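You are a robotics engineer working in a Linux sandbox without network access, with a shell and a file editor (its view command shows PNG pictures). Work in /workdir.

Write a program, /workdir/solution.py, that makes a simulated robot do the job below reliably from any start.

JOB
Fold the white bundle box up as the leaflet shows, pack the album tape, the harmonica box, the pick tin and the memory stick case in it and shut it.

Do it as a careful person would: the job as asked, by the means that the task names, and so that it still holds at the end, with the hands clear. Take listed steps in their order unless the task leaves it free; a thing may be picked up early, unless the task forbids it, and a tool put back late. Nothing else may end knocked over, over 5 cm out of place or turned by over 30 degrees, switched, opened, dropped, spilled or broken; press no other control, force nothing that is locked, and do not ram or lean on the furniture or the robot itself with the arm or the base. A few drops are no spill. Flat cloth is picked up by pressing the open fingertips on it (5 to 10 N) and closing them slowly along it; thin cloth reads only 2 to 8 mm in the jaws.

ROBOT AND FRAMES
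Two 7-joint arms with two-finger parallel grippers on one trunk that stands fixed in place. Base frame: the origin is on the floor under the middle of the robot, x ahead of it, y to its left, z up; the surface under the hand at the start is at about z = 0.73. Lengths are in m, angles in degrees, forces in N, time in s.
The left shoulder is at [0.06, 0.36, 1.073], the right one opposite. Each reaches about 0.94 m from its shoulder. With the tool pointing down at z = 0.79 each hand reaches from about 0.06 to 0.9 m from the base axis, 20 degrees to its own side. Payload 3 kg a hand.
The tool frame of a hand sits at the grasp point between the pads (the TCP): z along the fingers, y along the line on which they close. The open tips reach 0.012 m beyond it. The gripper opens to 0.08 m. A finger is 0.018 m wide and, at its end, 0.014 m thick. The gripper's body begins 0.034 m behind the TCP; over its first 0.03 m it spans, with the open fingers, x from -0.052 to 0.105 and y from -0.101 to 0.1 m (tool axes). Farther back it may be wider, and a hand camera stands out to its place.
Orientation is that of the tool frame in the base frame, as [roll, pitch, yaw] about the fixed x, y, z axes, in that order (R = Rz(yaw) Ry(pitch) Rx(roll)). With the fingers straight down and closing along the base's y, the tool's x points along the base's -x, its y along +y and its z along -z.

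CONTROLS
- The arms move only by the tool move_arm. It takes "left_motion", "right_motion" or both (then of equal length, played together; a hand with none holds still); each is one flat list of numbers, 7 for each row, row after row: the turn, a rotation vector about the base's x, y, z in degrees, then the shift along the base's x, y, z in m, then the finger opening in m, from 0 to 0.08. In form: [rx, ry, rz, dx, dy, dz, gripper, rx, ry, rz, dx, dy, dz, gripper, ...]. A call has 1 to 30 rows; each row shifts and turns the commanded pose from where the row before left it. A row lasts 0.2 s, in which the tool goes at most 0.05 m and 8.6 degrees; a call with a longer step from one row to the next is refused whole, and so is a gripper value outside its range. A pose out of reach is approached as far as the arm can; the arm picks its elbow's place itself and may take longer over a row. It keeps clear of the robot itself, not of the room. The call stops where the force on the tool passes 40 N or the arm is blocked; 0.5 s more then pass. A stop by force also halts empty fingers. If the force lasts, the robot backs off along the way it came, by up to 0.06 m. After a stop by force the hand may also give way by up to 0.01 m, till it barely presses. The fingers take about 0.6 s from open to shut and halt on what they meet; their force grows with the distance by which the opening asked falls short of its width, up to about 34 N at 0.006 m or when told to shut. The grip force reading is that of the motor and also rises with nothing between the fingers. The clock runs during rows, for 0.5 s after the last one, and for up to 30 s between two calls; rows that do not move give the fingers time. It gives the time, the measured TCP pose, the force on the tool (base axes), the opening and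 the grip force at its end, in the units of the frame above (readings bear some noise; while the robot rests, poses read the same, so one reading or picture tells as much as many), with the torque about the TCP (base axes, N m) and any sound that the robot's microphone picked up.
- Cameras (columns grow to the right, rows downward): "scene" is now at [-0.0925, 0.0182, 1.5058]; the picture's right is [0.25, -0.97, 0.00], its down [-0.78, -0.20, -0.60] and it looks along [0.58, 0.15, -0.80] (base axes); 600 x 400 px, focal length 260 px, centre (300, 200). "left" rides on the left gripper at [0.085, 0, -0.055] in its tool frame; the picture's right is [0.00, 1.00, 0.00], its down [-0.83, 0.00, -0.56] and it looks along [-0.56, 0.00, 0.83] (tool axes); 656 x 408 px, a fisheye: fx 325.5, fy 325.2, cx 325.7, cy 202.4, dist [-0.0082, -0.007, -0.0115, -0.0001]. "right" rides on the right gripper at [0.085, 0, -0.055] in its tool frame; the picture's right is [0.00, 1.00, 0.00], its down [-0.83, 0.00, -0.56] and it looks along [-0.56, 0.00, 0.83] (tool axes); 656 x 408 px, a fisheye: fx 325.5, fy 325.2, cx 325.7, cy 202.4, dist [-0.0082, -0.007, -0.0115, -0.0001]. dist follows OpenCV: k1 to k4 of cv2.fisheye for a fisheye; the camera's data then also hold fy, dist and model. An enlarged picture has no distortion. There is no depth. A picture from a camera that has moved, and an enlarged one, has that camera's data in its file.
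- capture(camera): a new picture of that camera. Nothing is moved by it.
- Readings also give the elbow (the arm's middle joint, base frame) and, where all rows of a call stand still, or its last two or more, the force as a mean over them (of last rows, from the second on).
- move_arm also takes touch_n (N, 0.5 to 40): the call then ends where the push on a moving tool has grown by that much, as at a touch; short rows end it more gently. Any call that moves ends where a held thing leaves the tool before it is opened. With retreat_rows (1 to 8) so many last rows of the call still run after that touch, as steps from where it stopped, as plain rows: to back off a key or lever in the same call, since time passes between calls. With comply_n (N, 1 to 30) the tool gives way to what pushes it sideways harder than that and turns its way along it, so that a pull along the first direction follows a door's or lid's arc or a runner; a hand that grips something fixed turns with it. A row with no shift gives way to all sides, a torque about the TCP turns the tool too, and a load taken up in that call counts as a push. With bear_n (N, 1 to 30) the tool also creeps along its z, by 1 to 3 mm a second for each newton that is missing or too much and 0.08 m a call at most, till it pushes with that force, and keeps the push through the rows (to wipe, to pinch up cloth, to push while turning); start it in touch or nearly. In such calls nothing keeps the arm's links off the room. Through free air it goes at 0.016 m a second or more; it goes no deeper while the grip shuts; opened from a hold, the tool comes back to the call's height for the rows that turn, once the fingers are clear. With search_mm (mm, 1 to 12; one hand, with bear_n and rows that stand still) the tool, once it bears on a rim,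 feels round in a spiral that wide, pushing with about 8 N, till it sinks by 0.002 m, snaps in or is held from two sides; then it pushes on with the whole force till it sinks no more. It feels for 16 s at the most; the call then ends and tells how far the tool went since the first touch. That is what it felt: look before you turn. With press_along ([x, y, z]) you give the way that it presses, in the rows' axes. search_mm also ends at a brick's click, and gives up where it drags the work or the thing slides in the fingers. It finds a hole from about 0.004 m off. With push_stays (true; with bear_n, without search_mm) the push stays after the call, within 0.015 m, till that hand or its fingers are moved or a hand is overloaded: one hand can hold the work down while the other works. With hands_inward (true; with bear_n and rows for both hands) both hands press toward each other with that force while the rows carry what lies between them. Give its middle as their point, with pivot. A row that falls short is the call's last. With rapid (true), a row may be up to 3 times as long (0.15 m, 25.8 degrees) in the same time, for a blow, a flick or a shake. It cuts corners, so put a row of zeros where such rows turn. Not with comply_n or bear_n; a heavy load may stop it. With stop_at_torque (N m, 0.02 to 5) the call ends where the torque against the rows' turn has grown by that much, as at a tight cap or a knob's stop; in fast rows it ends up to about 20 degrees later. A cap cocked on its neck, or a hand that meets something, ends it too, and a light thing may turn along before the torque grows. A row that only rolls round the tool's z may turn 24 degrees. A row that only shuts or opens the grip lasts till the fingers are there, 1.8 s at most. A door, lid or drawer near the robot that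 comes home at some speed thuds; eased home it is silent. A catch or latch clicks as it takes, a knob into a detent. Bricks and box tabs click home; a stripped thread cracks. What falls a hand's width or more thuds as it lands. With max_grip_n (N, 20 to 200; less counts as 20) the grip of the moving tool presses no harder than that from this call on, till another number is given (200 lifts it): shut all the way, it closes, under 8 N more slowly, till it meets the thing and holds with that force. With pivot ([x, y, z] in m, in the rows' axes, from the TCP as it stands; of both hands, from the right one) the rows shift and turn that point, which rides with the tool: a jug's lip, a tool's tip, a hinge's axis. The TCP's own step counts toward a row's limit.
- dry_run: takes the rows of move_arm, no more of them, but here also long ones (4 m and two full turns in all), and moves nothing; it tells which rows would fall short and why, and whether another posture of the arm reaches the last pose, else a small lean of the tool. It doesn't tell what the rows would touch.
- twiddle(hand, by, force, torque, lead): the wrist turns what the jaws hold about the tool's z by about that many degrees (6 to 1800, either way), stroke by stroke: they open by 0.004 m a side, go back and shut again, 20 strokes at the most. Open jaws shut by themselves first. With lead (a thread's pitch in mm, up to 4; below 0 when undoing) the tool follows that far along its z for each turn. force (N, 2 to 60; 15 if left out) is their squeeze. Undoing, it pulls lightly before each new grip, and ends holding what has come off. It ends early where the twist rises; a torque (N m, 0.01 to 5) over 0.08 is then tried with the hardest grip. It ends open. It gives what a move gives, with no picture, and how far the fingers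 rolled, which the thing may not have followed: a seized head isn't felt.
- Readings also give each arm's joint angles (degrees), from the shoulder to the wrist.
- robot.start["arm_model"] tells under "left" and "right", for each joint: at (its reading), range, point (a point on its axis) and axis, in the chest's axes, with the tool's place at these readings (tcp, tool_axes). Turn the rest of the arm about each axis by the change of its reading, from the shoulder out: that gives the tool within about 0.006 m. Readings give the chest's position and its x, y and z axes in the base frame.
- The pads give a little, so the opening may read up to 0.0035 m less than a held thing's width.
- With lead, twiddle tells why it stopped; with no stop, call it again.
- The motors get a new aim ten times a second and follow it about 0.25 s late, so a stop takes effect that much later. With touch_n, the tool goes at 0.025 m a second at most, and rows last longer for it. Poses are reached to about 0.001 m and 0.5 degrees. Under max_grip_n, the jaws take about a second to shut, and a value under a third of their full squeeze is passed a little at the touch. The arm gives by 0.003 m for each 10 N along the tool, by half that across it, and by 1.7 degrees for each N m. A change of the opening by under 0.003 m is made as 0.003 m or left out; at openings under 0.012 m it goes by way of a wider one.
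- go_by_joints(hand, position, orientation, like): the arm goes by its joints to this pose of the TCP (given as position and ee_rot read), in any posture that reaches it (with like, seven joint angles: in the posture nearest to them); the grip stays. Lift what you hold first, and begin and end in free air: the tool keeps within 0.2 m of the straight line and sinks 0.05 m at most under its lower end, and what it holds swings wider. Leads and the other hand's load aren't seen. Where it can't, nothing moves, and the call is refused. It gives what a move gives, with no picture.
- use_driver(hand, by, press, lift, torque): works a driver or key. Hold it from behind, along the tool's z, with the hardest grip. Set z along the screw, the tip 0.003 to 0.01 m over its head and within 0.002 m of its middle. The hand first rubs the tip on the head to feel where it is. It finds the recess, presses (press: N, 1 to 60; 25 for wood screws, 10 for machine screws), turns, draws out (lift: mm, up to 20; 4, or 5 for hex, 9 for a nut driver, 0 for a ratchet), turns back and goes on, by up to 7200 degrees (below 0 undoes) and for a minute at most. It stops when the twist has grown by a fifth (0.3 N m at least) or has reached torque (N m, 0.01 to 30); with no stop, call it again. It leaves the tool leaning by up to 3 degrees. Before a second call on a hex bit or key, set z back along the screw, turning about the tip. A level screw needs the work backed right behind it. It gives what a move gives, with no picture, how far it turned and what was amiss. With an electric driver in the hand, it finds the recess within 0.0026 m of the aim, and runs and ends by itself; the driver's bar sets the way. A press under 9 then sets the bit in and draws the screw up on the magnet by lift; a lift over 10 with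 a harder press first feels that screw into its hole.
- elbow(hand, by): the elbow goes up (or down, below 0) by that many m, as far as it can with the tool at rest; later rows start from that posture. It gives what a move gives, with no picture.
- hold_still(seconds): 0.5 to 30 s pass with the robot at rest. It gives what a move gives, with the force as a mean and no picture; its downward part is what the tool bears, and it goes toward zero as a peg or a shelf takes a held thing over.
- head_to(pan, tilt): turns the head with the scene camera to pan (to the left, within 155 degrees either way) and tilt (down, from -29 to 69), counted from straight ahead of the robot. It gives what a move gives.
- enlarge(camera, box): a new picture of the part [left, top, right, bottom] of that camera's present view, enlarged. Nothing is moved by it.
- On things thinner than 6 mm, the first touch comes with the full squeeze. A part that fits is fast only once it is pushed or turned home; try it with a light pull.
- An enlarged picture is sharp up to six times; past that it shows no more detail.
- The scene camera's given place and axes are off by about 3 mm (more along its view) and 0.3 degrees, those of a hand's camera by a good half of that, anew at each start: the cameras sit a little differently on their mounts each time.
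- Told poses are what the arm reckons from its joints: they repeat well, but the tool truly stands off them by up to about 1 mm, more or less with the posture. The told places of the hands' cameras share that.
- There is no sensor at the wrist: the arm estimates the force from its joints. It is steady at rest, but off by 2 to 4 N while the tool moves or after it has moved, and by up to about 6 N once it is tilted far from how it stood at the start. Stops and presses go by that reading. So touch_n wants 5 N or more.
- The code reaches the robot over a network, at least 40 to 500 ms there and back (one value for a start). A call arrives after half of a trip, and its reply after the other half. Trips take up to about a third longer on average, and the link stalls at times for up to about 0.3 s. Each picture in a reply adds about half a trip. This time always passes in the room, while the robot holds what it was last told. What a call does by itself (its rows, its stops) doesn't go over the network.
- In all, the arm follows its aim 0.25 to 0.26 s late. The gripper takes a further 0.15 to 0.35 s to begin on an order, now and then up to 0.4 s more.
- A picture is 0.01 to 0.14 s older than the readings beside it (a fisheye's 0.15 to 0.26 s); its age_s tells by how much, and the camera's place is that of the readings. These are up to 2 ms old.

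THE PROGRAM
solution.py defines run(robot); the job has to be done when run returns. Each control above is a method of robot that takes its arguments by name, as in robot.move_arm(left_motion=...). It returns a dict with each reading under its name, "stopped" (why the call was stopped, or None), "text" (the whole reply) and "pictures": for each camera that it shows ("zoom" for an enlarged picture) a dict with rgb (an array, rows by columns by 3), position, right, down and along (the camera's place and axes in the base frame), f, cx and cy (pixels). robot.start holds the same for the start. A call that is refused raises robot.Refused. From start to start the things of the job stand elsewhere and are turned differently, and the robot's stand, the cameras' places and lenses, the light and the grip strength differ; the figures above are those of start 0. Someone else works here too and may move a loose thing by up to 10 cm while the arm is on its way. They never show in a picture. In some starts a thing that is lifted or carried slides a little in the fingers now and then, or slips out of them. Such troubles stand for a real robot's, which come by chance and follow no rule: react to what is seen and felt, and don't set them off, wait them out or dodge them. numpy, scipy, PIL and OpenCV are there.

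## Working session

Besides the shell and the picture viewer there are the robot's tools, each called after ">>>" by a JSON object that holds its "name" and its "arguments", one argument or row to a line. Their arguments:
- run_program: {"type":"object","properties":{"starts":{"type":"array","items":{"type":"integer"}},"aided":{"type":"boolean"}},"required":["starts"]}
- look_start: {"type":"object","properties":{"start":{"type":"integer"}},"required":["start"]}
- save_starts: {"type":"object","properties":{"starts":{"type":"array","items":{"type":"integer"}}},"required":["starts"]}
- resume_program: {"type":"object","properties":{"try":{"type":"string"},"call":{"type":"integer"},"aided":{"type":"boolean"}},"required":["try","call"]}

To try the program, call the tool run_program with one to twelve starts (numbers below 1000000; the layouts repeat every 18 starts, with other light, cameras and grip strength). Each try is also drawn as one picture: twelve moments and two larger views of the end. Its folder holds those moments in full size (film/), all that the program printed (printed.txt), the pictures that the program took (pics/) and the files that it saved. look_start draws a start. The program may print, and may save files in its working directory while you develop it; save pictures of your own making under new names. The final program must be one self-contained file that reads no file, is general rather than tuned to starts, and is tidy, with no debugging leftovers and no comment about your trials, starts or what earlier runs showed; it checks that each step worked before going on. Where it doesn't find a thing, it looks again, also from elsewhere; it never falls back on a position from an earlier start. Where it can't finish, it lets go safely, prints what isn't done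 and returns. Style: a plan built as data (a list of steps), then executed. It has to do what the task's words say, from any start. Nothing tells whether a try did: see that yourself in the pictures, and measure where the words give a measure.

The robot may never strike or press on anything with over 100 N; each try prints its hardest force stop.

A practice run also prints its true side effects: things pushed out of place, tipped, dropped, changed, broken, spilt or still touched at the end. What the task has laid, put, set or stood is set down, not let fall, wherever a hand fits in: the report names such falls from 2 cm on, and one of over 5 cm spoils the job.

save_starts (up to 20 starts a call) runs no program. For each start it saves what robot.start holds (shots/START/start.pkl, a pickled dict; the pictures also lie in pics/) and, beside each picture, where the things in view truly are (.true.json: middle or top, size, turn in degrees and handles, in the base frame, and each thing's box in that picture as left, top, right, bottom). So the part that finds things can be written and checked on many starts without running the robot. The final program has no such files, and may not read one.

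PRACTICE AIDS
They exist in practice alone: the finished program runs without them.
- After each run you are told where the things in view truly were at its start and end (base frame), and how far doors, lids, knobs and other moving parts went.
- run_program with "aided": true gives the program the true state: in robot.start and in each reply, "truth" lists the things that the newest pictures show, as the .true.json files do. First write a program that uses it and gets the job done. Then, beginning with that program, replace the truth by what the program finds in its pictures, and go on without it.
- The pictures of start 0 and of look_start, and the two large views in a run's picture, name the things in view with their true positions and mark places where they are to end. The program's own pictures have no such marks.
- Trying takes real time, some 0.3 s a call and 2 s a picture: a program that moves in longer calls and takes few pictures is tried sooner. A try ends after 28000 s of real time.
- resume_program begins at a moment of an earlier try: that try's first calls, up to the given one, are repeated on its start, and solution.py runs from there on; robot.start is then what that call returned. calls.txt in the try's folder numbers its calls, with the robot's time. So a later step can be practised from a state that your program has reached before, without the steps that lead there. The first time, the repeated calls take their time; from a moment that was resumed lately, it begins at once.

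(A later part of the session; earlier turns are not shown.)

>>> {"name": "run_program", "arguments": {
  "starts": [240,241,242,243,244,245,246,247,248,249,250,251]
}}

```text
start 240: the program ran to its end; ended at 580 s after 344 calls; force stops 0; side effects: none; picture: runs/134_start240/film.png
truly, at the start (base frame, m): white bundle box middle [0.495, 0.185, 0.731], turned 13.0 degrees; album tape middle [0.591, -0.145, 0.773], turned -86.0 degrees; white bundle box inside top [0.495, 0.187, 0.733], turned 13.0 degrees; harmonica box middle [0.502, -0.151, 0.751], turned -86.0 degrees; pick tin middle [0.413, -0.107, 0.748], turned -86.0 degrees; memory stick case middle [0.42, -0.202, 0.747], turned -86.0 degrees; box leaflet middle [0.824, 0.193, 0.863], turned -86.0 degrees; white bundle box right side middle [0.624, 0.214, 0.731], turned to 0.0 degrees (shut 90.0, open 0.0); white bundle box right front ear middle [0.649, 0.104, 0.731], turned to -0.0 degrees (shut 90.0, open 0.0); white bundle box right back ear middle [0.6, 0.323, 0.731], turned to 0.0 degrees (shut 90.0, open 0.0); white bundle box front wall middle [0.52, 0.076, 0.731], turned to -0.0 degrees (shut 90.0, open 0.0); white bundle box wall top middle [0.526, 0.047, 0.731], turned to -0.0 degrees (shut 90.0, open 0.0); white bundle box back wall middle [0.471, 0.295, 0.731], turned to -0.0 degrees (shut 90.0, open 0.0); bundle goods board middle [0.497, -0.151, 0.742], turned -86.0 degrees; white bundle box inner wall middle [0.532, 0.02, 0.731], turned to -0.0 degrees (shut 90.0, open 0.0); white bundle box right lid wing middle [0.566, 0.429, 0.731], turned to 0.0 degrees (shut 90.0, open 0.0)
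truly, at the end (base frame, m): white bundle box wall top middle [0.515, -0.009, 0.783], turned to 88.0 degrees (shut 90.0, open 0.0); white bundle box lid middle [0.507, 0.081, 0.781], turned to 93.1 degrees (shut 90.0, open 0.0); white bundle box back wall middle [0.5, 0.162, 0.757], turned to 87.6 degrees (shut 90.0, open 0.0); white bundle box front wall middle [0.515, -0.012, 0.757], turned to 89.4 degrees (shut 90.0, open 0.0); bundle goods board middle [0.496, -0.151, 0.742], turned -86.0 degrees; white bundle box inner wall middle [0.515, -0.005, 0.758], turned to 91.2 degrees (shut 90.0, open 0.0); white bundle box lid flap middle [0.514, -0.001, 0.759], turned to 86.6 degrees (shut 90.0, open 0.0); white bundle box left back ear middle [0.423, 0.151, 0.757], turned to 89.5 degrees (shut 90.0, open 0.0); white bundle box left front ear middle [0.438, -0.015, 0.757], turned to 89.6 degrees (shut 90.0, open 0.0); white bundle box left lid wing middle [0.406, 0.07, 0.762], turned to 91.3 degrees (shut 90.0, open 0.0); white bundle box left side middle [0.402, 0.065, 0.757], turned to 89.8 degrees (shut 90.0, open 0.0); white bundle box right side middle [0.614, 0.083, 0.757], turned to 89.4 degrees (shut 90.0, open 0.0); box leaflet middle [0.824, 0.193, 0.863], turned -86.0 degrees
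truly, parts that move: white bundle box right side turns from 90 (shut) to 0 (open) degrees: 0 at the start, 0 to 138.4 on the way, 89.4 at the end; white bundle box right front ear turns from 90 (shut) to 0 (open) degrees: -0 at the start, -5.8 to 172 on the way, 89.6 at the end; white bundle box right back ear turns from 90 (shut) to 0 (open) degrees: 0 at the start, -5.9 to 164.3 on the way, 89.5 at the end; white bundle box front wall turns from 90 (shut) to 0 (open) degrees: -0 at the start, -0.1 to 91.1 on the way, 89.4 at the end; white bundle box wall top turns from 90 (shut) to 0 (open) degrees: -0 at the start, -0 to 97.8 on the way, 88 at the end; white bundle box back wall turns from 90 (shut) to 0 (open) degrees: -0 at the start, -0.1 to 90.5 on the way, 87.6 at the end; white bundle box inner wall turns from 90 (shut) to 0 (open) degrees: -0 at the start, -0 to 112 on the way, 91.2 at the end; white bundle box right lid wing turns from 90 (shut) to 0 (open) degrees: 0 at the start, 0 to 167.3 on the way, 97 at the end
The box is folded, packed and shut.

start 241: the program ran to its end; ended at 655 s after 350 calls; force stops 0; side effects: none; picture: runs/134_start241/film.png
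truly, at the start (base frame, m): white bundle box middle [0.458, 0.266, 0.731], turned -11.0 degrees; album tape middle [0.531, -0.107, 0.773], turned -95.0 degrees; white bundle box inside top [0.458, 0.268, 0.733], turned -11.0 degrees; harmonica box middle [0.441, -0.098, 0.751], turned -95.0 degrees; pick tin middle [0.361, -0.041, 0.748], turned -95.0 degrees; memory stick case middle [0.352, -0.135, 0.747], turned -95.0 degrees; white bundle box back wall middle [0.479, 0.377, 0.731], turned to -0.0 degrees (shut 90.0, open 0.0); white bundle box right side middle [0.587, 0.242, 0.731], turned to 0.0 degrees (shut 90.0, open 0.0); white bundle box right back ear middle [0.608, 0.351, 0.731], turned to 0.0 degrees (shut 90.0, open 0.0); box leaflet middle [0.748, 0.263, 0.863], turned -91.0 degrees; white bundle box front wall middle [0.437, 0.156, 0.731], turned to -0.0 degrees (shut 90.0, open 0.0); white bundle box left side middle [0.328, 0.291, 0.731], turned to 0.0 degrees (shut 90.0, open 0.0); white bundle box left back ear middle [0.349, 0.401, 0.731], turned to 0.0 degrees (shut 90.0, open 0.0); white bundle box lid middle [0.499, 0.482, 0.731], turned to 0.0 degrees (shut 90.0, open 0.0); bundle goods board middle [0.436, -0.098, 0.742], turned -95.0 degrees; white bundle box wall top middle [0.431, 0.128, 0.731], turned to -0.0 degrees (shut 90.0, open 0.0)
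truly, at the end (base frame, m): white bundle box middle [0.503, 0.131, 0.731], turned 4.0 degrees; white bundle box wall top middle [0.508, 0.048, 0.783], turned to 86.2 degrees (shut 90.0, open 0.0); white bundle box lid middle [0.502, 0.138, 0.78], turned to 94.0 degrees (shut 90.0, open 0.0); white bundle box back wall middle [0.497, 0.218, 0.757], turned to 87.9 degrees (shut 90.0, open 0.0); white bundle box front wall middle [0.508, 0.044, 0.757], turned to 89.4 degrees (shut 90.0, open 0.0); white bundle box inner wall middle [0.508, 0.051, 0.758], turned to 93.0 degrees (shut 90.0, open 0.0); white bundle box lid flap middle [0.507, 0.056, 0.756], turned to 85.8 degrees (shut 90.0, open 0.0); white bundle box left back ear middle [0.42, 0.209, 0.757], turned to 89.5 degrees (shut 90.0, open 0.0); bundle goods board middle [0.436, -0.098, 0.742], turned -95.0 degrees; white bundle box left front ear middle [0.431, 0.043, 0.757], turned to 89.6 degrees (shut 90.0, open 0.0); white bundle box left lid wing middle [0.402, 0.129, 0.76], turned to 93.4 degrees (shut 90.0, open 0.0); white bundle box left side middle [0.397, 0.124, 0.757], turned to 90.3 degrees (shut 90.0, open 0.0); white bundle box right side middle [0.609, 0.138, 0.757], turned to 89.5 degrees (shut 90.0, open 0.0); box leaflet middle [0.748, 0.263, 0.863], turned -91.0 degrees
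truly, parts that move: white bundle box back wall turns from 90 (shut) to 0 (open) degrees: -0 at the start, -0.1 to 90.5 on the way, 87.9 at the end; white bundle box right side turns from 90 (shut) to 0 (open) degrees: 0 at the start, 0 to 136.9 on the way, 89.5 at the end; white bundle box right back ear turns from 90 (shut) to 0 (open) degrees: 0 at the start, -3.6 to 162.9 on the way, 89.6 at the end; white bundle box front wall turns from 90 (shut) to 0 (open) degrees: -0 at the start, -0.1 to 91 on the way, 89.4 at the end; white bundle box left side turns from 90 (shut) to 0 (open) degrees: 0 at the start, 0 to 142.9 on the way, 90.3 at the end; white bundle box left back ear turns from 90 (shut) to 0 (open) degrees: 0 at the start, -14.7 to 160 on the way, 89.5 at the end; white bundle box lid turns from 90 (shut) to 0 (open) degrees: 0 at the start, -0.7 to 94 on the way, 94 at the end; white bundle box wall top turns from 90 (shut) to 0 (open) degrees: -0 at the start, -0 to 86.5 on the way, 86.2 at the end
The box is folded, packed and shut.

start 242: the program ran to its end; ended at 606 s after 337 calls; force stops 0; side effects: none; picture: runs/134_start242/film.png
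truly, at the start (base frame, m): white bundle box middle [0.561, 0.267, 0.731], turned -2.0 degrees; album tape middle [0.572, -0.175, 0.773], turned -173.0 degrees; white bundle box inside top [0.562, 0.269, 0.733], turned -2.0 degrees; harmonica box middle [0.561, -0.085, 0.751], turned -173.0 degrees; pick tin middle [0.599, 0.005, 0.748], turned -173.0 degrees; memory stick case middle [0.505, -0.007, 0.747], turned -173.0 degrees; white bundle box front wall middle [0.558, 0.155, 0.731], turned to -0.0 degrees (shut 90.0, open 0.0); white bundle box wall top middle [0.557, 0.126, 0.731], turned to -0.0 degrees (shut 90.0, open 0.0); white bundle box left side middle [0.429, 0.271, 0.731], turned to 0.0 degrees (shut 90.0, open 0.0); white bundle box inner wall middle [0.556, 0.097, 0.731], turned to -0.0 degrees (shut 90.0, open 0.0); white bundle box left front ear middle [0.426, 0.158, 0.731], turned to -0.0 degrees (shut 90.0, open 0.0); bundle goods board middle [0.56, -0.08, 0.742], turned -173.0 degrees; white bundle box back wall middle [0.565, 0.379, 0.731], turned to -0.0 degrees (shut 90.0, open 0.0); white bundle box right side middle [0.694, 0.263, 0.731], turned to 0.0 degrees (shut 90.0, open 0.0); white bundle box right front ear middle [0.69, 0.15, 0.731], turned to -0.0 degrees (shut 90.0, open 0.0); white bundle box left back ear middle [0.433, 0.383, 0.731], turned to 0.0 degrees (shut 90.0, open 0.0)
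truly, at the end (base frame, m): white bundle box middle [0.509, 0.187, 0.731], turned 5.0 degrees; white bundle box wall top middle [0.516, 0.104, 0.783], turned to 86.9 degrees (shut 90.0, open 0.0); white bundle box lid middle [0.508, 0.194, 0.781], turned to 93.7 degrees (shut 90.0, open 0.0); white bundle box back wall middle [0.501, 0.274, 0.757], turned to 87.7 degrees (shut 90.0, open 0.0); white bundle box front wall middle [0.516, 0.101, 0.757], turned to 89.4 degrees (shut 90.0, open 0.0); white bundle box inner wall middle [0.515, 0.108, 0.758], turned to 92.3 degrees (shut 90.0, open 0.0); white bundle box lid flap middle [0.515, 0.112, 0.758], turned to 86.1 degrees (shut 90.0, open 0.0); white bundle box left front ear middle [0.439, 0.098, 0.757], turned to 89.6 degrees (shut 90.0, open 0.0); bundle goods board middle [0.56, -0.08, 0.742], turned -173.0 degrees; white bundle box left lid wing middle [0.407, 0.183, 0.761], turned to 91.0 degrees (shut 90.0, open 0.0); white bundle box right side middle [0.615, 0.196, 0.757], turned to 89.5 degrees (shut 90.0, open 0.0); white bundle box left side middle [0.403, 0.178, 0.757], turned to 90.2 degrees (shut 90.0, open 0.0); box leaflet middle [0.879, 0.3, 0.863], turned -89.0 degrees
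truly, parts that move: white bundle box front wall turns from 90 (shut) to 0 (open) degrees: -0 at the start, -0.1 to 91 on the way, 89.4 at the end; white bundle box wall top turns from 90 (shut) to 0 (open) degrees: -0 at the start, -0 to 97.2 on the way, 86.9 at the end; white bundle box left side turns from 90 (shut) to 0 (open) degrees: 0 at the start, 0 to 142.4 on the way, 90.2 at the end; white bundle box inner wall turns from 90 (shut) to 0 (open) degrees: -0 at the start, -0 to 110.8 on the way, 92.3 at the end; white bundle box left front ear turns from 90 (shut) to 0 (open) degrees: -0 at the start, -13.4 to 172 on the way, 89.6 at the end; white bundle box back wall turns from 90 (shut) to 0 (open) degrees: -0 at the start, -0.1 to 90.5 on the way, 87.7 at the end; white bundle box right side turns from 90 (shut) to 0 (open) degrees: 0 at the start, 0 to 137.4 on the way, 89.5 at the end; white bundle box right front ear turns from 90 (shut) to 0 (open) degrees: -0 at the start, -4.1 to 172 on the way, 89.6 at the end
The box is folded, packed and shut.

start 243: the program ran to its end; ended at 746 s after 352 calls; force stops 0; side effects: none; picture: runs/134_start243/film.png
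truly, at the start (base frame, m): white bundle box middle [0.534, 0.239, 0.731], turned 20.0 degrees; album tape middle [0.633, -0.107, 0.773], turned -95.0 degrees; white bundle box inside top [0.534, 0.241, 0.733], turned 20.0 degrees; harmonica box middle [0.543, -0.098, 0.751], turned -95.0 degrees; pick tin middle [0.463, -0.041, 0.748], turned -95.0 degrees; memory stick case middle [0.455, -0.135, 0.747], turned -95.0 degrees; white bundle box back wall middle [0.496, 0.345, 0.731], turned to -0.0 degrees (shut 90.0, open 0.0); white bundle box right back ear middle [0.621, 0.389, 0.731], turned to 0.0 degrees (shut 90.0, open 0.0); white bundle box right side middle [0.659, 0.284, 0.731], turned to 0.0 degrees (shut 90.0, open 0.0); white bundle box lid middle [0.46, 0.446, 0.731], turned to -0.0 degrees (shut 90.0, open 0.0); white bundle box right lid wing middle [0.574, 0.49, 0.731], turned to 0.0 degrees (shut 90.0, open 0.0); white bundle box left back ear middle [0.372, 0.3, 0.731], turned to 0.0 degrees (shut 90.0, open 0.0); bundle goods board middle [0.538, -0.098, 0.742], turned -95.0 degrees; white bundle box front wall middle [0.572, 0.134, 0.731], turned to -0.0 degrees (shut 90.0, open 0.0); white bundle box left side middle [0.41, 0.195, 0.731], turned to 0.0 degrees (shut 90.0, open 0.0); white bundle box right front ear middle [0.697, 0.178, 0.731], turned to -0.0 degrees (shut 90.0, open 0.0)
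truly, at the end (base frame, m): white bundle box wall top middle [0.516, 0.048, 0.783], turned to 88.7 degrees (shut 90.0, open 0.0); white bundle box lid middle [0.508, 0.138, 0.78], turned to 94.0 degrees (shut 90.0, open 0.0); white bundle box back wall middle [0.501, 0.219, 0.757], turned to 87.7 degrees (shut 90.0, open 0.0); white bundle box front wall middle [0.516, 0.045, 0.757], turned to 89.4 degrees (shut 90.0, open 0.0); bundle goods board middle [0.538, -0.098, 0.742], turned -95.0 degrees; white bundle box inner wall middle [0.516, 0.052, 0.758], turned to 90.5 degrees (shut 90.0, open 0.0); white bundle box lid flap middle [0.515, 0.057, 0.757], turned to 85.8 degrees (shut 90.0, open 0.0); white bundle box left front ear middle [0.439, 0.042, 0.757], turned to 89.6 degrees (shut 90.0, open 0.0); white bundle box left lid wing middle [0.407, 0.127, 0.76], turned to 91.8 degrees (shut 90.0, open 0.0); white bundle box left side middle [0.403, 0.122, 0.757], turned to 90.0 degrees (shut 90.0, open 0.0); white bundle box right side middle [0.615, 0.141, 0.757], turned to 89.5 degrees (shut 90.0, open 0.0); box leaflet middle [0.854, 0.328, 0.863], turned -86.0 degrees
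truly, parts that move: white bundle box back wall turns from 90 (shut) to 0 (open) degrees: -0 at the start, -0.1 to 90.5 on the way, 87.7 at the end; white bundle box right back ear turns from 90 (shut) to 0 (open) degrees: 0 at the start, -5.6 to 162.9 on the way, 89.5 at the end; white bundle box right side turns from 90 (shut) to 0 (open) degrees: 0 at the start, 0 to 138.3 on the way, 89.5 at the end; white bundle box lid turns from 90 (shut) to 0 (open) degrees: -0 at the start, -0.8 to 94 on the way, 94 at the end; white bundle box right lid wing turns from 90 (shut) to 0 (open) degrees: 0 at the start, 0 to 167.2 on the way, 97.7 at the end; white bundle box left back ear turns from 90 (shut) to 0 (open) degrees: 0 at the start, -14.8 to 161.4 on the way, 89.5 at the end; white bundle box front wall turns from 90 (shut) to 0 (open) degrees: -0 at the start, -0.1 to 91.1 on the way, 89.4 at the end; white bundle box left side turns from 90 (shut) to 0 (open) degrees: 0 at the start, 0 to 143 on the way, 90 at the end
The box is folded, packed and shut.

start 244: the program ran to its end; ended at 656 s after 362 calls; force stops 0; side effects: none; picture: runs/134_start244/film.png
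truly, at the start (base frame, m): white bundle box middle [0.561, 0.186, 0.731], turned 27.0 degrees; album tape middle [0.685, -0.1, 0.773], turned -74.0 degrees; white bundle box inside top [0.56, 0.188, 0.733], turned 27.0 degrees; harmonica box middle [0.599, -0.124, 0.751], turned -74.0 degrees; pick tin middle [0.503, -0.099, 0.748], turned -74.0 degrees; memory stick case middle [0.529, -0.19, 0.747], turned -74.0 degrees; bundle goods board middle [0.594, -0.125, 0.742], turned -74.0 degrees; white bundle box right back ear middle [0.627, 0.346, 0.731], turned to 0.0 degrees (shut 90.0, open 0.0); white bundle box right side middle [0.678, 0.247, 0.731], turned to 0.0 degrees (shut 90.0, open 0.0); white bundle box back wall middle [0.509, 0.286, 0.731], turned to -0.0 degrees (shut 90.0, open 0.0); white bundle box right lid wing middle [0.567, 0.44, 0.731], turned to 0.0 degrees (shut 90.0, open 0.0); box leaflet middle [0.898, 0.269, 0.863], turned -95.0 degrees; white bundle box lid middle [0.46, 0.381, 0.731], turned to -0.0 degrees (shut 90.0, open 0.0); white bundle box right front ear middle [0.73, 0.147, 0.731], turned to -0.0 degrees (shut 90.0, open 0.0); white bundle box left front ear middle [0.496, 0.026, 0.731], turned to -0.0 degrees (shut 90.0, open 0.0); white bundle box front wall middle [0.613, 0.087, 0.731], turned to -0.0 degrees (shut 90.0, open 0.0)
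truly, at the end (base frame, m): white bundle box middle [0.533, 0.122, 0.731], turned 6.0 degrees; white bundle box wall top middle [0.542, 0.038, 0.783], turned to 84.9 degrees (shut 90.0, open 0.0); white bundle box lid middle [0.533, 0.128, 0.78], turned to 93.7 degrees (shut 90.0, open 0.0); white bundle box back wall middle [0.525, 0.209, 0.757], turned to 87.9 degrees (shut 90.0, open 0.0); white bundle box front wall middle [0.542, 0.035, 0.757], turned to 89.5 degrees (shut 90.0, open 0.0); white bundle box inner wall middle [0.541, 0.042, 0.758], turned to 94.3 degrees (shut 90.0, open 0.0); white bundle box lid flap middle [0.541, 0.047, 0.757], turned to 86.1 degrees (shut 90.0, open 0.0); white bundle box left back ear middle [0.448, 0.197, 0.757], turned to 89.5 degrees (shut 90.0, open 0.0); bundle goods board middle [0.593, -0.125, 0.742], turned -74.0 degrees; white bundle box left front ear middle [0.465, 0.031, 0.757], turned to 89.6 degrees (shut 90.0, open 0.0); white bundle box left lid wing middle [0.433, 0.116, 0.76], turned to 94.0 degrees (shut 90.0, open 0.0); white bundle box right side middle [0.64, 0.132, 0.757], turned to 89.5 degrees (shut 90.0, open 0.0); white bundle box left side middle [0.427, 0.111, 0.757], turned to 89.8 degrees (shut 90.0, open 0.0); box leaflet middle [0.898, 0.269, 0.863], turned -95.0 degrees
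truly, parts that move: white bundle box right back ear turns from 90 (shut) to 0 (open) degrees: 0 at the start, -2.4 to 163 on the way, 89.5 at the end; white bundle box right side turns from 90 (shut) to 0 (open) degrees: 0 at the start, 0 to 136.1 on the way, 89.5 at the end; white bundle box back wall turns from 90 (shut) to 0 (open) degrees: -0 at the start, -0.2 to 90.5 on the way, 87.9 at the end; white bundle box right lid wing turns from 90 (shut) to 0 (open) degrees: 0 at the start, 0 to 166.8 on the way, 97.1 at the end; white bundle box lid turns from 90 (shut) to 0 (open) degrees: -0 at the start, -0.7 to 93.7 on the way, 93.7 at the end; white bundle box right front ear turns from 90 (shut) to 0 (open) degrees: -0 at the start, -2.4 to 171.5 on the way, 89.6 at the end; white bundle box left front ear turns from 90 (shut) to 0 (open) degrees: -0 at the start, -11.2 to 172 on the way, 89.6 at the end; white bundle box front wall turns from 90 (shut) to 0 (open) degrees: -0 at the start, -0.1 to 91.1 on the way, 89.5 at the end
pack the memory stick case: stopped in row 7 (right hand): the held thing left the tool; the commanded pose is now the measured one
The box is folded, packed and shut.

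start 245: the program ran to its end; ended at 588 s after 344 calls; force stops 0; side effects: none; picture: runs/134_start245/film.png
truly, at the start (base frame, m): white bundle box middle [0.545, 0.122, 0.731], turned 13.0 degrees; album tape middle [0.62, -0.234, 0.773], turned -105.0 degrees; white bundle box inside top [0.544, 0.124, 0.733], turned 13.0 degrees; harmonica box middle [0.533, -0.21, 0.751], turned -105.0 degrees; pick tin middle [0.464, -0.139, 0.748], turned -105.0 degrees; memory stick case middle [0.439, -0.231, 0.747], turned -105.0 degrees; bundle goods board middle [0.528, -0.209, 0.742], turned -105.0 degrees; white bundle box back wall middle [0.519, 0.232, 0.731], turned to -0.0 degrees (shut 90.0, open 0.0); white bundle box right back ear middle [0.648, 0.261, 0.731], turned to 0.0 degrees (shut 90.0, open 0.0); white bundle box right side middle [0.673, 0.152, 0.731], turned to 0.0 degrees (shut 90.0, open 0.0); white bundle box lid middle [0.495, 0.336, 0.731], turned to 0.0 degrees (shut 90.0, open 0.0); white bundle box left back ear middle [0.391, 0.201, 0.731], turned to 0.0 degrees (shut 90.0, open 0.0); white bundle box right lid wing middle [0.613, 0.367, 0.731], turned to 0.0 degrees (shut 90.0, open 0.0); white bundle box left side middle [0.416, 0.092, 0.731], turned to 0.0 degrees (shut 90.0, open 0.0); white bundle box front wall middle [0.57, 0.013, 0.731], turned to -0.0 degrees (shut 90.0, open 0.0); white bundle box left lid wing middle [0.375, 0.311, 0.731], turned to 0.0 degrees (shut 90.0, open 0.0)
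truly, at the end (base frame, m): white bundle box middle [0.505, 0.043, 0.731], turned 5.0 degrees; white bundle box wall top middle [0.512, -0.04, 0.783], turned to 88.6 degrees (shut 90.0, open 0.0); white bundle box lid middle [0.504, 0.05, 0.78], turned to 94.1 degrees (shut 90.0, open 0.0); white bundle box back wall middle [0.497, 0.131, 0.757], turned to 87.7 degrees (shut 90.0, open 0.0); white bundle box front wall middle [0.513, -0.043, 0.757], turned to 89.4 degrees (shut 90.0, open 0.0); white bundle box inner wall middle [0.512, -0.036, 0.758], turned to 90.6 degrees (shut 90.0, open 0.0); white bundle box lid flap middle [0.512, -0.032, 0.756], turned to 85.7 degrees (shut 90.0, open 0.0); bundle goods board middle [0.528, -0.209, 0.742], turned -105.0 degrees; white bundle box left back ear middle [0.42, 0.119, 0.757], turned to 89.5 degrees (shut 90.0, open 0.0); white bundle box left front ear middle [0.435, -0.047, 0.757], turned to 89.6 degrees (shut 90.0, open 0.0); white bundle box left lid wing middle [0.403, 0.039, 0.76], turned to 90.9 degrees (shut 90.0, open 0.0); white bundle box right side middle [0.611, 0.053, 0.757], turned to 89.8 degrees (shut 90.0, open 0.0); white bundle box left side middle [0.399, 0.034, 0.757], turned to 89.5 degrees (shut 90.0, open 0.0); box leaflet middle [0.853, 0.147, 0.863], turned -91.0 degrees
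truly, parts that move: white bundle box back wall turns from 90 (shut) to 0 (open) degrees: -0 at the start, -0.1 to 90.5 on the way, 87.7 at the end; white bundle box right back ear turns from 90 (shut) to 0 (open) degrees: 0 at the start, -2.5 to 162.4 on the way, 89.5 at the end; white bundle box right side turns from 90 (shut) to 0 (open) degrees: 0 at the start, 0 to 136.2 on the way, 89.8 at the end; white bundle box lid turns from 90 (shut) to 0 (open) degrees: 0 at the start, -0.7 to 94.1 on the way, 94.1 at the end; white bundle box left back ear turns from 90 (shut) to 0 (open) degrees: 0 at the start, -13 to 159.5 on the way, 89.5 at the end; white bundle box right lid wing turns from 90 (shut) to 0 (open) degrees: 0 at the start, 0 to 167.4 on the way, 97.3 at the end; white bundle box left side turns from 90 (shut) to 0 (open) degrees: 0 at the start, 0 to 142.1 on the way, 89.5 at the end; white bundle box front wall turns from 90 (shut) to 0 (open) degrees: -0 at the start, -0.1 to 91 on the way, 89.4 at the end
The box is folded, packed and shut.

start 246: the program ran to its end; ended at 719 s after 373 calls; force stops 1, the hardest at 40 N; side effects: none; picture: runs/134_start246/film.png
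truly, at the start (base frame, m): white bundle box middle [0.576, 0.251, 0.731], turned 30.0 degrees; album tape middle [0.553, -0.226, 0.773], turned -174.0 degrees; white bundle box inside top [0.575, 0.253, 0.733], turned 30.0 degrees; harmonica box middle [0.543, -0.136, 0.751], turned -174.0 degrees; pick tin middle [0.585, -0.047, 0.748], turned -174.0 degrees; memory stick case middle [0.49, -0.056, 0.747], turned -174.0 degrees; white bundle box back wall middle [0.52, 0.348, 0.731], turned to -0.0 degrees (shut 90.0, open 0.0); bundle goods board middle [0.543, -0.131, 0.742], turned -174.0 degrees; white bundle box left back ear middle [0.406, 0.282, 0.731], turned to 0.0 degrees (shut 90.0, open 0.0); white bundle box left side middle [0.461, 0.185, 0.731], turned to 0.0 degrees (shut 90.0, open 0.0); white bundle box lid middle [0.467, 0.441, 0.731], turned to -0.0 degrees (shut 90.0, open 0.0); white bundle box left lid wing middle [0.359, 0.383, 0.731], turned to 0.0 degrees (shut 90.0, open 0.0); white bundle box right back ear middle [0.635, 0.414, 0.731], turned to 0.0 degrees (shut 90.0, open 0.0); white bundle box right side middle [0.69, 0.317, 0.731], turned to 0.0 degrees (shut 90.0, open 0.0); white bundle box front wall middle [0.632, 0.154, 0.731], turned to -0.0 degrees (shut 90.0, open 0.0); white bundle box right lid wing middle [0.57, 0.505, 0.731], turned to 0.0 degrees (shut 90.0, open 0.0)
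truly, at the end (base frame, m): white bundle box middle [0.546, 0.156, 0.731], turned 6.0 degrees; white bundle box wall top middle [0.554, 0.073, 0.783], turned to 83.7 degrees (shut 90.0, open 0.0); white bundle box back wall middle [0.538, 0.243, 0.757], turned to 87.7 degrees (shut 90.0, open 0.0); white bundle box lid middle [0.545, 0.163, 0.779], turned to 94.6 degrees (shut 90.0, open 0.0); white bundle box front wall middle [0.555, 0.07, 0.757], turned to 89.5 degrees (shut 90.0, open 0.0); white bundle box inner wall middle [0.554, 0.077, 0.758], turned to 95.4 degrees (shut 90.0, open 0.0); white bundle box lid flap middle [0.553, 0.081, 0.755], turned to 85.2 degrees (shut 90.0, open 0.0); white bundle box left front ear middle [0.477, 0.066, 0.757], turned to 89.6 degrees (shut 90.0, open 0.0); bundle goods board middle [0.543, -0.131, 0.742], turned -174.0 degrees; white bundle box left lid wing middle [0.444, 0.151, 0.759], turned to 88.1 degrees (shut 90.0, open 0.0); white bundle box right side middle [0.652, 0.166, 0.757], turned to 89.7 degrees (shut 90.0, open 0.0); white bundle box left side middle [0.44, 0.146, 0.757], turned to 90.1 degrees (shut 90.0, open 0.0); box leaflet middle [0.871, 0.269, 0.863], turned -91.0 degrees
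truly, parts that move: white bundle box back wall turns from 90 (shut) to 0 (open) degrees: -0 at the start, -0.2 to 90.5 on the way, 87.7 at the end; white bundle box left back ear turns from 90 (shut) to 0 (open) degrees: 0 at the start, -12.2 to 159.7 on the way, 89.5 at the end; white bundle box left side turns from 90 (shut) to 0 (open) degrees: 0 at the start, -1.3 to 141.7 on the way, 90.1 at the end; white bundle box lid turns from 90 (shut) to 0 (open) degrees: -0 at the start, -0.7 to 94.6 on the way, 94.6 at the end; white bundle box left lid wing turns from 90 (shut) to 0 (open) degrees: 0 at the start, -1.7 to 151.3 on the way, 88.1 at the end; white bundle box right back ear turns from 90 (shut) to 0 (open) degrees: 0 at the start, -3.4 to 161.9 on the way, 89.8 at the end; white bundle box right side turns from 90 (shut) to 0 (open) degrees: 0 at the start, 0 to 136.8 on the way, 89.7 at the end; white bundle box front wall turns from 90 (shut) to 0 (open) degrees: -0 at the start, -0.1 to 91 on the way, 89.5 at the end
pack the pick tin: stopped in row 10 (right hand): the force on the tool changed by as much as was asked; the commanded pose now lies on the row's line, as far along as the tool got
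The box is folded, packed and shut.

start 247: the program ran to its end; ended at 694 s after 373 calls; force stops 0; side effects: none; picture: runs/134_start247/film.png
truly, at the start (base frame, m): white bundle box middle [0.508, 0.153, 0.731], turned 32.0 degrees; album tape middle [0.606, -0.226, 0.773], turned -92.0 degrees; white bundle box inside top [0.507, 0.155, 0.733], turned 32.0 degrees; harmonica box middle [0.516, -0.224, 0.751], turned -92.0 degrees; pick tin middle [0.433, -0.172, 0.748], turned -92.0 degrees; memory stick case middle [0.43, -0.267, 0.747], turned -92.0 degrees; white bundle box front wall middle [0.567, 0.058, 0.731], turned to -0.0 degrees (shut 90.0, open 0.0); white bundle box wall top middle [0.582, 0.033, 0.731], turned to -0.0 degrees (shut 90.0, open 0.0); white bundle box inner wall middle [0.597, 0.009, 0.731], turned to -0.0 degrees (shut 90.0, open 0.0); white bundle box left side middle [0.396, 0.084, 0.731], turned to 0.0 degrees (shut 90.0, open 0.0); white bundle box left front ear middle [0.455, -0.012, 0.731], turned to -0.0 degrees (shut 90.0, open 0.0); white bundle box right side middle [0.62, 0.223, 0.731], turned to 0.0 degrees (shut 90.0, open 0.0); white bundle box right front ear middle [0.679, 0.127, 0.731], turned to -0.0 degrees (shut 90.0, open 0.0); white bundle box back wall middle [0.449, 0.249, 0.731], turned to -0.0 degrees (shut 90.0, open 0.0); white bundle box left back ear middle [0.337, 0.179, 0.731], turned to 0.0 degrees (shut 90.0, open 0.0); box leaflet middle [0.804, 0.138, 0.863], turned -90.0 degrees
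truly, at the end (base frame, m): white bundle box wall top middle [0.514, -0.1, 0.783], turned to 88.2 degrees (shut 90.0, open 0.0); white bundle box lid middle [0.507, -0.01, 0.78], turned to 94.1 degrees (shut 90.0, open 0.0); white bundle box back wall middle [0.502, 0.07, 0.757], turned to 87.7 degrees (shut 90.0, open 0.0); bundle goods board middle [0.51, -0.224, 0.742], turned -92.0 degrees; white bundle box front wall middle [0.514, -0.104, 0.757], turned to 89.4 degrees (shut 90.0, open 0.0); white bundle box inner wall middle [0.513, -0.097, 0.758], turned to 91.0 degrees (shut 90.0, open 0.0); white bundle box lid flap middle [0.513, -0.092, 0.756], turned to 85.7 degrees (shut 90.0, open 0.0); white bundle box left back ear middle [0.424, 0.061, 0.757], turned to 89.5 degrees (shut 90.0, open 0.0); white bundle box left front ear middle [0.437, -0.106, 0.757], turned to 89.6 degrees (shut 90.0, open 0.0); white bundle box left lid wing middle [0.406, -0.02, 0.76], turned to 90.7 degrees (shut 90.0, open 0.0); white bundle box right side middle [0.614, -0.01, 0.757], turned to 89.5 degrees (shut 90.0, open 0.0); white bundle box left side middle [0.402, -0.024, 0.757], turned to 90.1 degrees (shut 90.0, open 0.0); box leaflet middle [0.804, 0.138, 0.863], turned -90.0 degrees
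truly, parts that move: white bundle box front wall turns from 90 (shut) to 0 (open) degrees: -0 at the start, -0.1 to 91.1 on the way, 89.4 at the end; white bundle box wall top turns from 90 (shut) to 0 (open) degrees: -0 at the start, -0 to 90.5 on the way, 88.2 at the end; white bundle box inner wall turns from 90 (shut) to 0 (open) degrees: -0 at the start, -0 to 111 on the way, 91 at the end; white bundle box left side turns from 90 (shut) to 0 (open) degrees: 0 at the start, 0 to 142.5 on the way, 90.1 at the end; white bundle box left front ear turns from 90 (shut) to 0 (open) degrees: -0 at the start, -13.6 to 172 on the way, 89.6 at the end; white bundle box right side turns from 90 (shut) to 0 (open) degrees: 0 at the start, 0 to 137.4 on the way, 89.5 at the end; white bundle box right front ear turns from 90 (shut) to 0 (open) degrees: -0 at the start, -4.1 to 171.6 on the way, 89.6 at the end; white bundle box back wall turns from 90 (shut) to 0 (open) degrees: -0 at the start, -0.2 to 90.5 on the way, 87.7 at the end
pack the memory stick case: stopped in row 8 (right hand): the held thing left the tool; the commanded pose is now the measured one
The box is folded, packed and shut.

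start 248: the program ran to its end; ended at 643 s after 347 calls; force stops 0; side effects: none; picture: runs/134_start248/film.png
truly, at the start (base frame, m): white bundle box middle [0.514, 0.218, 0.731], turned 2.0 degrees; album tape middle [0.64, -0.197, 0.773], turned -87.0 degrees; white bundle box inside top [0.514, 0.219, 0.733], turned 2.0 degrees; harmonica box middle [0.55, -0.202, 0.751], turned -87.0 degrees; pick tin middle [0.462, -0.156, 0.748], turned -87.0 degrees; memory stick case middle [0.467, -0.251, 0.747], turned -87.0 degrees; white bundle box front wall middle [0.518, 0.106, 0.731], turned to -0.0 degrees (shut 90.0, open 0.0); white bundle box wall top middle [0.519, 0.077, 0.731], turned to -0.0 degrees (shut 90.0, open 0.0); white bundle box inner wall middle [0.52, 0.048, 0.731], turned to -0.0 degrees (shut 90.0, open 0.0); white bundle box right front ear middle [0.65, 0.11, 0.731], turned to -0.0 degrees (shut 90.0, open 0.0); white bundle box right side middle [0.646, 0.222, 0.731], turned to 0.0 degrees (shut 90.0, open 0.0); white bundle box left front ear middle [0.386, 0.101, 0.731], turned to -0.0 degrees (shut 90.0, open 0.0); bundle goods board middle [0.545, -0.202, 0.742], turned -87.0 degrees; white bundle box left side middle [0.382, 0.213, 0.731], turned to 0.0 degrees (shut 90.0, open 0.0); white bundle box back wall middle [0.51, 0.33, 0.731], turned to -0.0 degrees (shut 90.0, open 0.0); white bundle box right back ear middle [0.642, 0.334, 0.731], turned to 0.0 degrees (shut 90.0, open 0.0)
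truly, at the end (base frame, m): white bundle box wall top middle [0.522, -0.061, 0.783], turned to 87.9 degrees (shut 90.0, open 0.0); white bundle box back wall middle [0.506, 0.109, 0.757], turned to 87.8 degrees (shut 90.0, open 0.0); white bundle box lid middle [0.514, 0.029, 0.78], turned to 93.6 degrees (shut 90.0, open 0.0); white bundle box front wall middle [0.523, -0.065, 0.757], turned to 89.4 degrees (shut 90.0, open 0.0); bundle goods board middle [0.545, -0.202, 0.742], turned -87.0 degrees; white bundle box inner wall middle [0.522, -0.058, 0.758], turned to 91.3 degrees (shut 90.0, open 0.0); white bundle box lid flap middle [0.521, -0.053, 0.757], turned to 86.2 degrees (shut 90.0, open 0.0); white bundle box left back ear middle [0.429, 0.098, 0.757], turned to 89.5 degrees (shut 90.0, open 0.0); white bundle box left front ear middle [0.445, -0.068, 0.757], turned to 89.6 degrees (shut 90.0, open 0.0); white bundle box left lid wing middle [0.413, 0.016, 0.761], turned to 91.6 degrees (shut 90.0, open 0.0); white bundle box right side middle [0.621, 0.032, 0.757], turned to 89.5 degrees (shut 90.0, open 0.0); white bundle box left side middle [0.408, 0.012, 0.757], turned to 89.9 degrees (shut 90.0, open 0.0); box leaflet middle [0.828, 0.207, 0.863], turned -93.0 degrees
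truly, parts that move: white bundle box front wall turns from 90 (shut) to 0 (open) degrees: -0 at the start, -0.1 to 91 on the way, 89.4 at the end; white bundle box wall top turns from 90 (shut) to 0 (open) degrees: -0 at the start, -0 to 97.9 on the way, 87.9 at the end; white bundle box inner wall turns from 90 (shut) to 0 (open) degrees: -0 at the start, -0 to 111.3 on the way, 91.3 at the end; white bundle box right front ear turns from 90 (shut) to 0 (open) degrees: -0 at the start, -4.1 to 172 on the way, 89.6 at the end; white bundle box right side turns from 90 (shut) to 0 (open) degrees: 0 at the start, 0 to 137.4 on the way, 89.5 at the end; white bundle box left front ear turns from 90 (shut) to 0 (open) degrees: -0 at the start, -14.1 to 172 on the way, 89.6 at the end; white bundle box left side turns from 90 (shut) to 0 (open) degrees: 0 at the start, 0 to 142.8 on the way, 89.9 at the end; white bundle box back wall turns from 90 (shut) to 0 (open) degrees: -0 at the start, -0.3 to 90.5 on the way, 87.8 at the end
The box is folded, packed and shut.

start 249: the program ran to its end; ended at 723 s after 348 calls; force stops 0; side effects: none; picture: runs/134_start249/film.png
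truly, at the start (base frame, m): white bundle box middle [0.521, 0.223, 0.731], turned 8.0 degrees; album tape middle [0.452, -0.217, 0.773], turned -180.0 degrees; white bundle box inside top [0.521, 0.225, 0.733], turned 8.0 degrees; harmonica box middle [0.452, -0.127, 0.751], turned -180.0 degrees; pick tin middle [0.502, -0.042, 0.748], turned -180.0 degrees; memory stick case middle [0.407, -0.042, 0.747], turned -180.0 degrees; white bundle box back wall middle [0.507, 0.334, 0.731], turned to -0.0 degrees (shut 90.0, open 0.0); white bundle box left side middle [0.39, 0.205, 0.731], turned to 0.0 degrees (shut 90.0, open 0.0); white bundle box front wall middle [0.536, 0.112, 0.731], turned to -0.0 degrees (shut 90.0, open 0.0); white bundle box right side middle [0.652, 0.24, 0.731], turned to 0.0 degrees (shut 90.0, open 0.0); white bundle box left back ear middle [0.376, 0.316, 0.731], turned to 0.0 degrees (shut 90.0, open 0.0); white bundle box wall top middle [0.54, 0.083, 0.731], turned to -0.0 degrees (shut 90.0, open 0.0); white bundle box left front ear middle [0.405, 0.094, 0.731], turned to -0.0 degrees (shut 90.0, open 0.0); white bundle box right back ear middle [0.637, 0.351, 0.731], turned to 0.0 degrees (shut 90.0, open 0.0); white bundle box inner wall middle [0.544, 0.055, 0.731], turned to -0.0 degrees (shut 90.0, open 0.0); white bundle box right front ear middle [0.667, 0.129, 0.731], turned to -0.0 degrees (shut 90.0, open 0.0)
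truly, at the end (base frame, m): white bundle box wall top middle [0.52, 0.048, 0.783], turned to 87.8 degrees (shut 90.0, open 0.0); white bundle box lid middle [0.512, 0.138, 0.781], turned to 93.5 degrees (shut 90.0, open 0.0); white bundle box back wall middle [0.505, 0.219, 0.757], turned to 87.6 degrees (shut 90.0, open 0.0); white bundle box front wall middle [0.521, 0.045, 0.757], turned to 89.4 degrees (shut 90.0, open 0.0); white bundle box inner wall middle [0.52, 0.052, 0.758], turned to 91.4 degrees (shut 90.0, open 0.0); white bundle box lid flap middle [0.52, 0.057, 0.758], turned to 86.2 degrees (shut 90.0, open 0.0); white bundle box left front ear middle [0.444, 0.041, 0.757], turned to 89.6 degrees (shut 90.0, open 0.0); bundle goods board middle [0.452, -0.122, 0.742], turned -180.0 degrees; white bundle box left lid wing middle [0.411, 0.126, 0.761], turned to 90.8 degrees (shut 90.0, open 0.0); white bundle box left side middle [0.407, 0.122, 0.757], turned to 89.8 degrees (shut 90.0, open 0.0); white bundle box right side middle [0.619, 0.141, 0.757], turned to 89.5 degrees (shut 90.0, open 0.0); box leaflet middle [0.803, 0.289, 0.863], turned -94.0 degrees
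truly, parts that move: white bundle box back wall turns from 90 (shut) to 0 (open) degrees: -0 at the start, -0.1 to 90.5 on the way, 87.6 at the end; white bundle box left side turns from 90 (shut) to 0 (open) degrees: 0 at the start, 0 to 141.4 on the way, 89.8 at the end; white bundle box front wall turns from 90 (shut) to 0 (open) degrees: -0 at the start, -0.1 to 91.1 on the way, 89.4 at the end; white bundle box right side turns from 90 (shut) to 0 (open) degrees: 0 at the start, 0 to 135.8 on the way, 89.5 at the end; white bundle box left back ear turns from 90 (shut) to 0 (open) degrees: 0 at the start, -11.5 to 158.5 on the way, 89.5 at the end; white bundle box wall top turns from 90 (shut) to 0 (open) degrees: -0 at the start, -0 to 90.5 on the way, 87.8 at the end; white bundle box left front ear turns from 90 (shut) to 0 (open) degrees: -0 at the start, -11.3 to 172 on the way, 89.6 at the end; white bundle box right back ear turns from 90 (shut) to 0 (open) degrees: 0 at the start, -2 to 163.4 on the way, 89.6 at the end
The box is folded, packed and shut.

start 250: the program ran to its end; ended at 614 s after 344 calls; force stops 0; side effects: none; picture: runs/134_start250/film.png
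truly, at the start (base frame, m): white bundle box middle [0.446, 0.137, 0.731], turned -15.0 degrees; album tape middle [0.573, -0.195, 0.773], turned -87.0 degrees; white bundle box inside top [0.446, 0.139, 0.733], turned -15.0 degrees; harmonica box middle [0.483, -0.2, 0.751], turned -87.0 degrees; pick tin middle [0.396, -0.154, 0.748], turned -87.0 degrees; memory stick case middle [0.4, -0.249, 0.747], turned -87.0 degrees; box leaflet middle [0.827, 0.139, 0.863], turned -87.0 degrees; bundle goods board middle [0.478, -0.2, 0.742], turned -87.0 degrees; white bundle box right back ear middle [0.602, 0.211, 0.731], turned to 0.0 degrees (shut 90.0, open 0.0); white bundle box right side middle [0.574, 0.103, 0.731], turned to 0.0 degrees (shut 90.0, open 0.0); white bundle box right lid wing middle [0.621, 0.321, 0.731], turned to 0.0 degrees (shut 90.0, open 0.0); white bundle box right front ear middle [0.544, -0.005, 0.731], turned to -0.0 degrees (shut 90.0, open 0.0); white bundle box back wall middle [0.475, 0.246, 0.731], turned to -0.0 degrees (shut 90.0, open 0.0); white bundle box lid middle [0.503, 0.349, 0.731], turned to 0.0 degrees (shut 90.0, open 0.0); white bundle box front wall middle [0.417, 0.029, 0.731], turned to -0.0 degrees (shut 90.0, open 0.0); white bundle box wall top middle [0.409, 0.001, 0.731], turned to -0.0 degrees (shut 90.0, open 0.0)
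truly, at the end (base frame, m): white bundle box wall top middle [0.528, -0.06, 0.783], turned to 88.4 degrees (shut 90.0, open 0.0); white bundle box lid middle [0.519, 0.031, 0.78], turned to 94.1 degrees (shut 90.0, open 0.0); white bundle box back wall middle [0.512, 0.111, 0.757], turned to 87.7 degrees (shut 90.0, open 0.0); white bundle box front wall middle [0.528, -0.063, 0.757], turned to 89.4 degrees (shut 90.0, open 0.0); white bundle box inner wall middle [0.527, -0.056, 0.758], turned to 90.8 degrees (shut 90.0, open 0.0); white bundle box lid flap middle [0.527, -0.051, 0.756], turned to 85.6 degrees (shut 90.0, open 0.0); bundle goods board middle [0.478, -0.2, 0.742], turned -87.0 degrees; white bundle box left back ear middle [0.435, 0.099, 0.757], turned to 89.5 degrees (shut 90.0, open 0.0); white bundle box left front ear middle [0.451, -0.067, 0.757], turned to 89.6 degrees (shut 90.0, open 0.0); white bundle box left lid wing middle [0.418, 0.018, 0.76], turned to 90.6 degrees (shut 90.0, open 0.0); white bundle box left side middle [0.414, 0.014, 0.757], turned to 90.0 degrees (shut 90.0, open 0.0); white bundle box right side middle [0.626, 0.033, 0.757], turned to 89.6 degrees (shut 90.0, open 0.0); box leaflet middle [0.827, 0.139, 0.863], turned -87.0 degrees
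truly, parts that move: white bundle box right back ear turns from 90 (shut) to 0 (open) degrees: 0 at the start, -1.9 to 160.3 on the way, 89.6 at the end; white bundle box right side turns from 90 (shut) to 0 (open) degrees: 0 at the start, 0 to 135.8 on the way, 89.6 at the end; white bundle box right lid wing turns from 90 (shut) to 0 (open) degrees: 0 at the start, 0 to 168.9 on the way, 98.9 at the end; white bundle box right front ear turns from 90 (shut) to 0 (open) degrees: -0 at the start, -1.9 to 172 on the way, 89.6 at the end; white bundle box back wall turns from 90 (shut) to 0 (open) degrees: -0 at the start, -0.1 to 90.5 on the way, 87.7 at the end; white bundle box lid turns from 90 (shut) to 0 (open) degrees: 0 at the start, -0.7 to 94.1 on the way, 94.1 at the end; white bundle box front wall turns from 90 (shut) to 0 (open) degrees: -0 at the start, -0.1 to 91.1 on the way, 89.4 at the end; white bundle box wall top turns from 90 (shut) to 0 (open) degrees: -0 at the start, -3.5 to 97.8 on the way, 88.4 at the end
The box is folded, packed and shut.

start 251: the program ran to its end; ended at 588 s after 339 calls; force stops 0; side effects: none; picture: runs/134_start251/film.png
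truly, at the start (base frame, m): white bundle box middle [0.559, 0.189, 0.731], turned 19.0 degrees; album tape middle [0.688, -0.122, 0.773], turned -79.0 degrees; white bundle box inside top [0.558, 0.191, 0.733], turned 19.0 degrees; harmonica box middle [0.6, -0.139, 0.751], turned -79.0 degrees; pick tin middle [0.507, -0.106, 0.748], turned -79.0 degrees; memory stick case middle [0.525, -0.199, 0.747], turned -79.0 degrees; white bundle box back wall middle [0.521, 0.295, 0.731], turned to -0.0 degrees (shut 90.0, open 0.0); bundle goods board middle [0.595, -0.14, 0.742], turned -79.0 degrees; white bundle box right back ear middle [0.646, 0.339, 0.731], turned to 0.0 degrees (shut 90.0, open 0.0); white bundle box lid middle [0.486, 0.396, 0.731], turned to -0.0 degrees (shut 90.0, open 0.0); white bundle box left back ear middle [0.397, 0.251, 0.731], turned to 0.0 degrees (shut 90.0, open 0.0); white bundle box right side middle [0.683, 0.233, 0.731], turned to 0.0 degrees (shut 90.0, open 0.0); white bundle box right lid wing middle [0.599, 0.44, 0.731], turned to 0.0 degrees (shut 90.0, open 0.0); white bundle box left side middle [0.434, 0.145, 0.731], turned to 0.0 degrees (shut 90.0, open 0.0); white bundle box left lid wing middle [0.37, 0.359, 0.731], turned to 0.0 degrees (shut 90.0, open 0.0); white bundle box front wall middle [0.596, 0.083, 0.731], turned to -0.0 degrees (shut 90.0, open 0.0)
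truly, at the end (base frame, m): white bundle box wall top middle [0.542, 0.023, 0.783], turned to 87.6 degrees (shut 90.0, open 0.0); white bundle box lid middle [0.534, 0.113, 0.78], turned to 94.0 degrees (shut 90.0, open 0.0); white bundle box back wall middle [0.527, 0.193, 0.757], turned to 87.7 degrees (shut 90.0, open 0.0); white bundle box front wall middle [0.542, 0.02, 0.757], turned to 89.4 degrees (shut 90.0, open 0.0); white bundle box inner wall middle [0.542, 0.027, 0.758], turned to 91.6 degrees (shut 90.0, open 0.0); white bundle box lid flap middle [0.541, 0.031, 0.757], turned to 85.8 degrees (shut 90.0, open 0.0); white bundle box left back ear middle [0.45, 0.183, 0.757], turned to 89.5 degrees (shut 90.0, open 0.0); bundle goods board middle [0.595, -0.14, 0.742], turned -79.0 degrees; white bundle box left front ear middle [0.465, 0.016, 0.757], turned to 89.6 degrees (shut 90.0, open 0.0); white bundle box left lid wing middle [0.433, 0.102, 0.76], turned to 89.1 degrees (shut 90.0, open 0.0); white bundle box left side middle [0.429, 0.097, 0.757], turned to 90.2 degrees (shut 90.0, open 0.0); white bundle box right side middle [0.641, 0.115, 0.757], turned to 89.5 degrees (shut 90.0, open 0.0); box leaflet middle [0.918, 0.283, 0.863], turned -83.0 degrees
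truly, parts that move: white bundle box back wall turns from 90 (shut) to 0 (open) degrees: -0 at the start, -0.1 to 90.5 on the way, 87.7 at the end; white bundle box right back ear turns from 90 (shut) to 0 (open) degrees: 0 at the start, -3.7 to 163.5 on the way, 89.6 at the end; white bundle box lid turns from 90 (shut) to 0 (open) degrees: -0 at the start, -0.7 to 94 on the way, 94 at the end; white bundle box left back ear turns from 90 (shut) to 0 (open) degrees: 0 at the start, -14.2 to 159.8 on the way, 89.5 at the end; white bundle box right side turns from 90 (shut) to 0 (open) degrees: 0 at the start, 0 to 137 on the way, 89.5 at the end; white bundle box right lid wing turns from 90 (shut) to 0 (open) degrees: 0 at the start, 0 to 167.8 on the way, 97.3 at the end; white bundle box left side turns from 90 (shut) to 0 (open) degrees: 0 at the start, 0 to 142.7 on the way, 90.2 at the end; white bundle box left lid wing turns from 90 (shut) to 0 (open) degrees: 0 at the start, 0 to 153 on the way, 89.1 at the end
The box is folded, packed and shut.
```

```bash
cd /workdir; export OMP_NUM_THREADS=1; cat dev/ends.py; python3 dev/ends.py 134; ls runs/134_start244 runs/134_start244/film
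```

```text
# ends.py RUN : last packing picture (-> /tmp/a.png) and the final scene crop (-> /tmp/b.png) of each start
import sys,glob
from PIL import Image,ImageDraw
ds=sorted(glob.glob(f'/workdir/runs/{sys.argv[1]}_start*'),key=lambda d:int(d.split('start')[1]))
for out,idx in(('/tmp/a.png',-9),('/tmp/b.png',None)):
    W=Image.new('RGB',(4*330,205*-(-len(ds)//4)))
    for i,d in enumerate(ds):
        fs=sorted(glob.glob(d+'/pics/*.png'),key=lambda f:int(f.split('/')[-1].split('_')[0]))
        f=fs[idx] if idx else [x for x in fs if x.endswith('_left.png')][-1]
        im=Image.open(f).convert('RGB').resize((330,205),Image.LANCZOS); ImageDraw.Draw(im).text((3,3),d.split('start')[1],fill=(255,255,0)); W.paste(im,(i%4*330,i//4*205))
    W.save(out)
runs/134_start244:
calls.txt
film
film.png
pics
printed.txt
solution.py

runs/134_start244/film:
00_0s.png
01_33s.png
02_78s.png
03_123s.png
04_185s.png
05_246s.png
06_358s.png
07_408s.png
08_453s.png
09_530s.png
10_605s.png
11_656s.png
```

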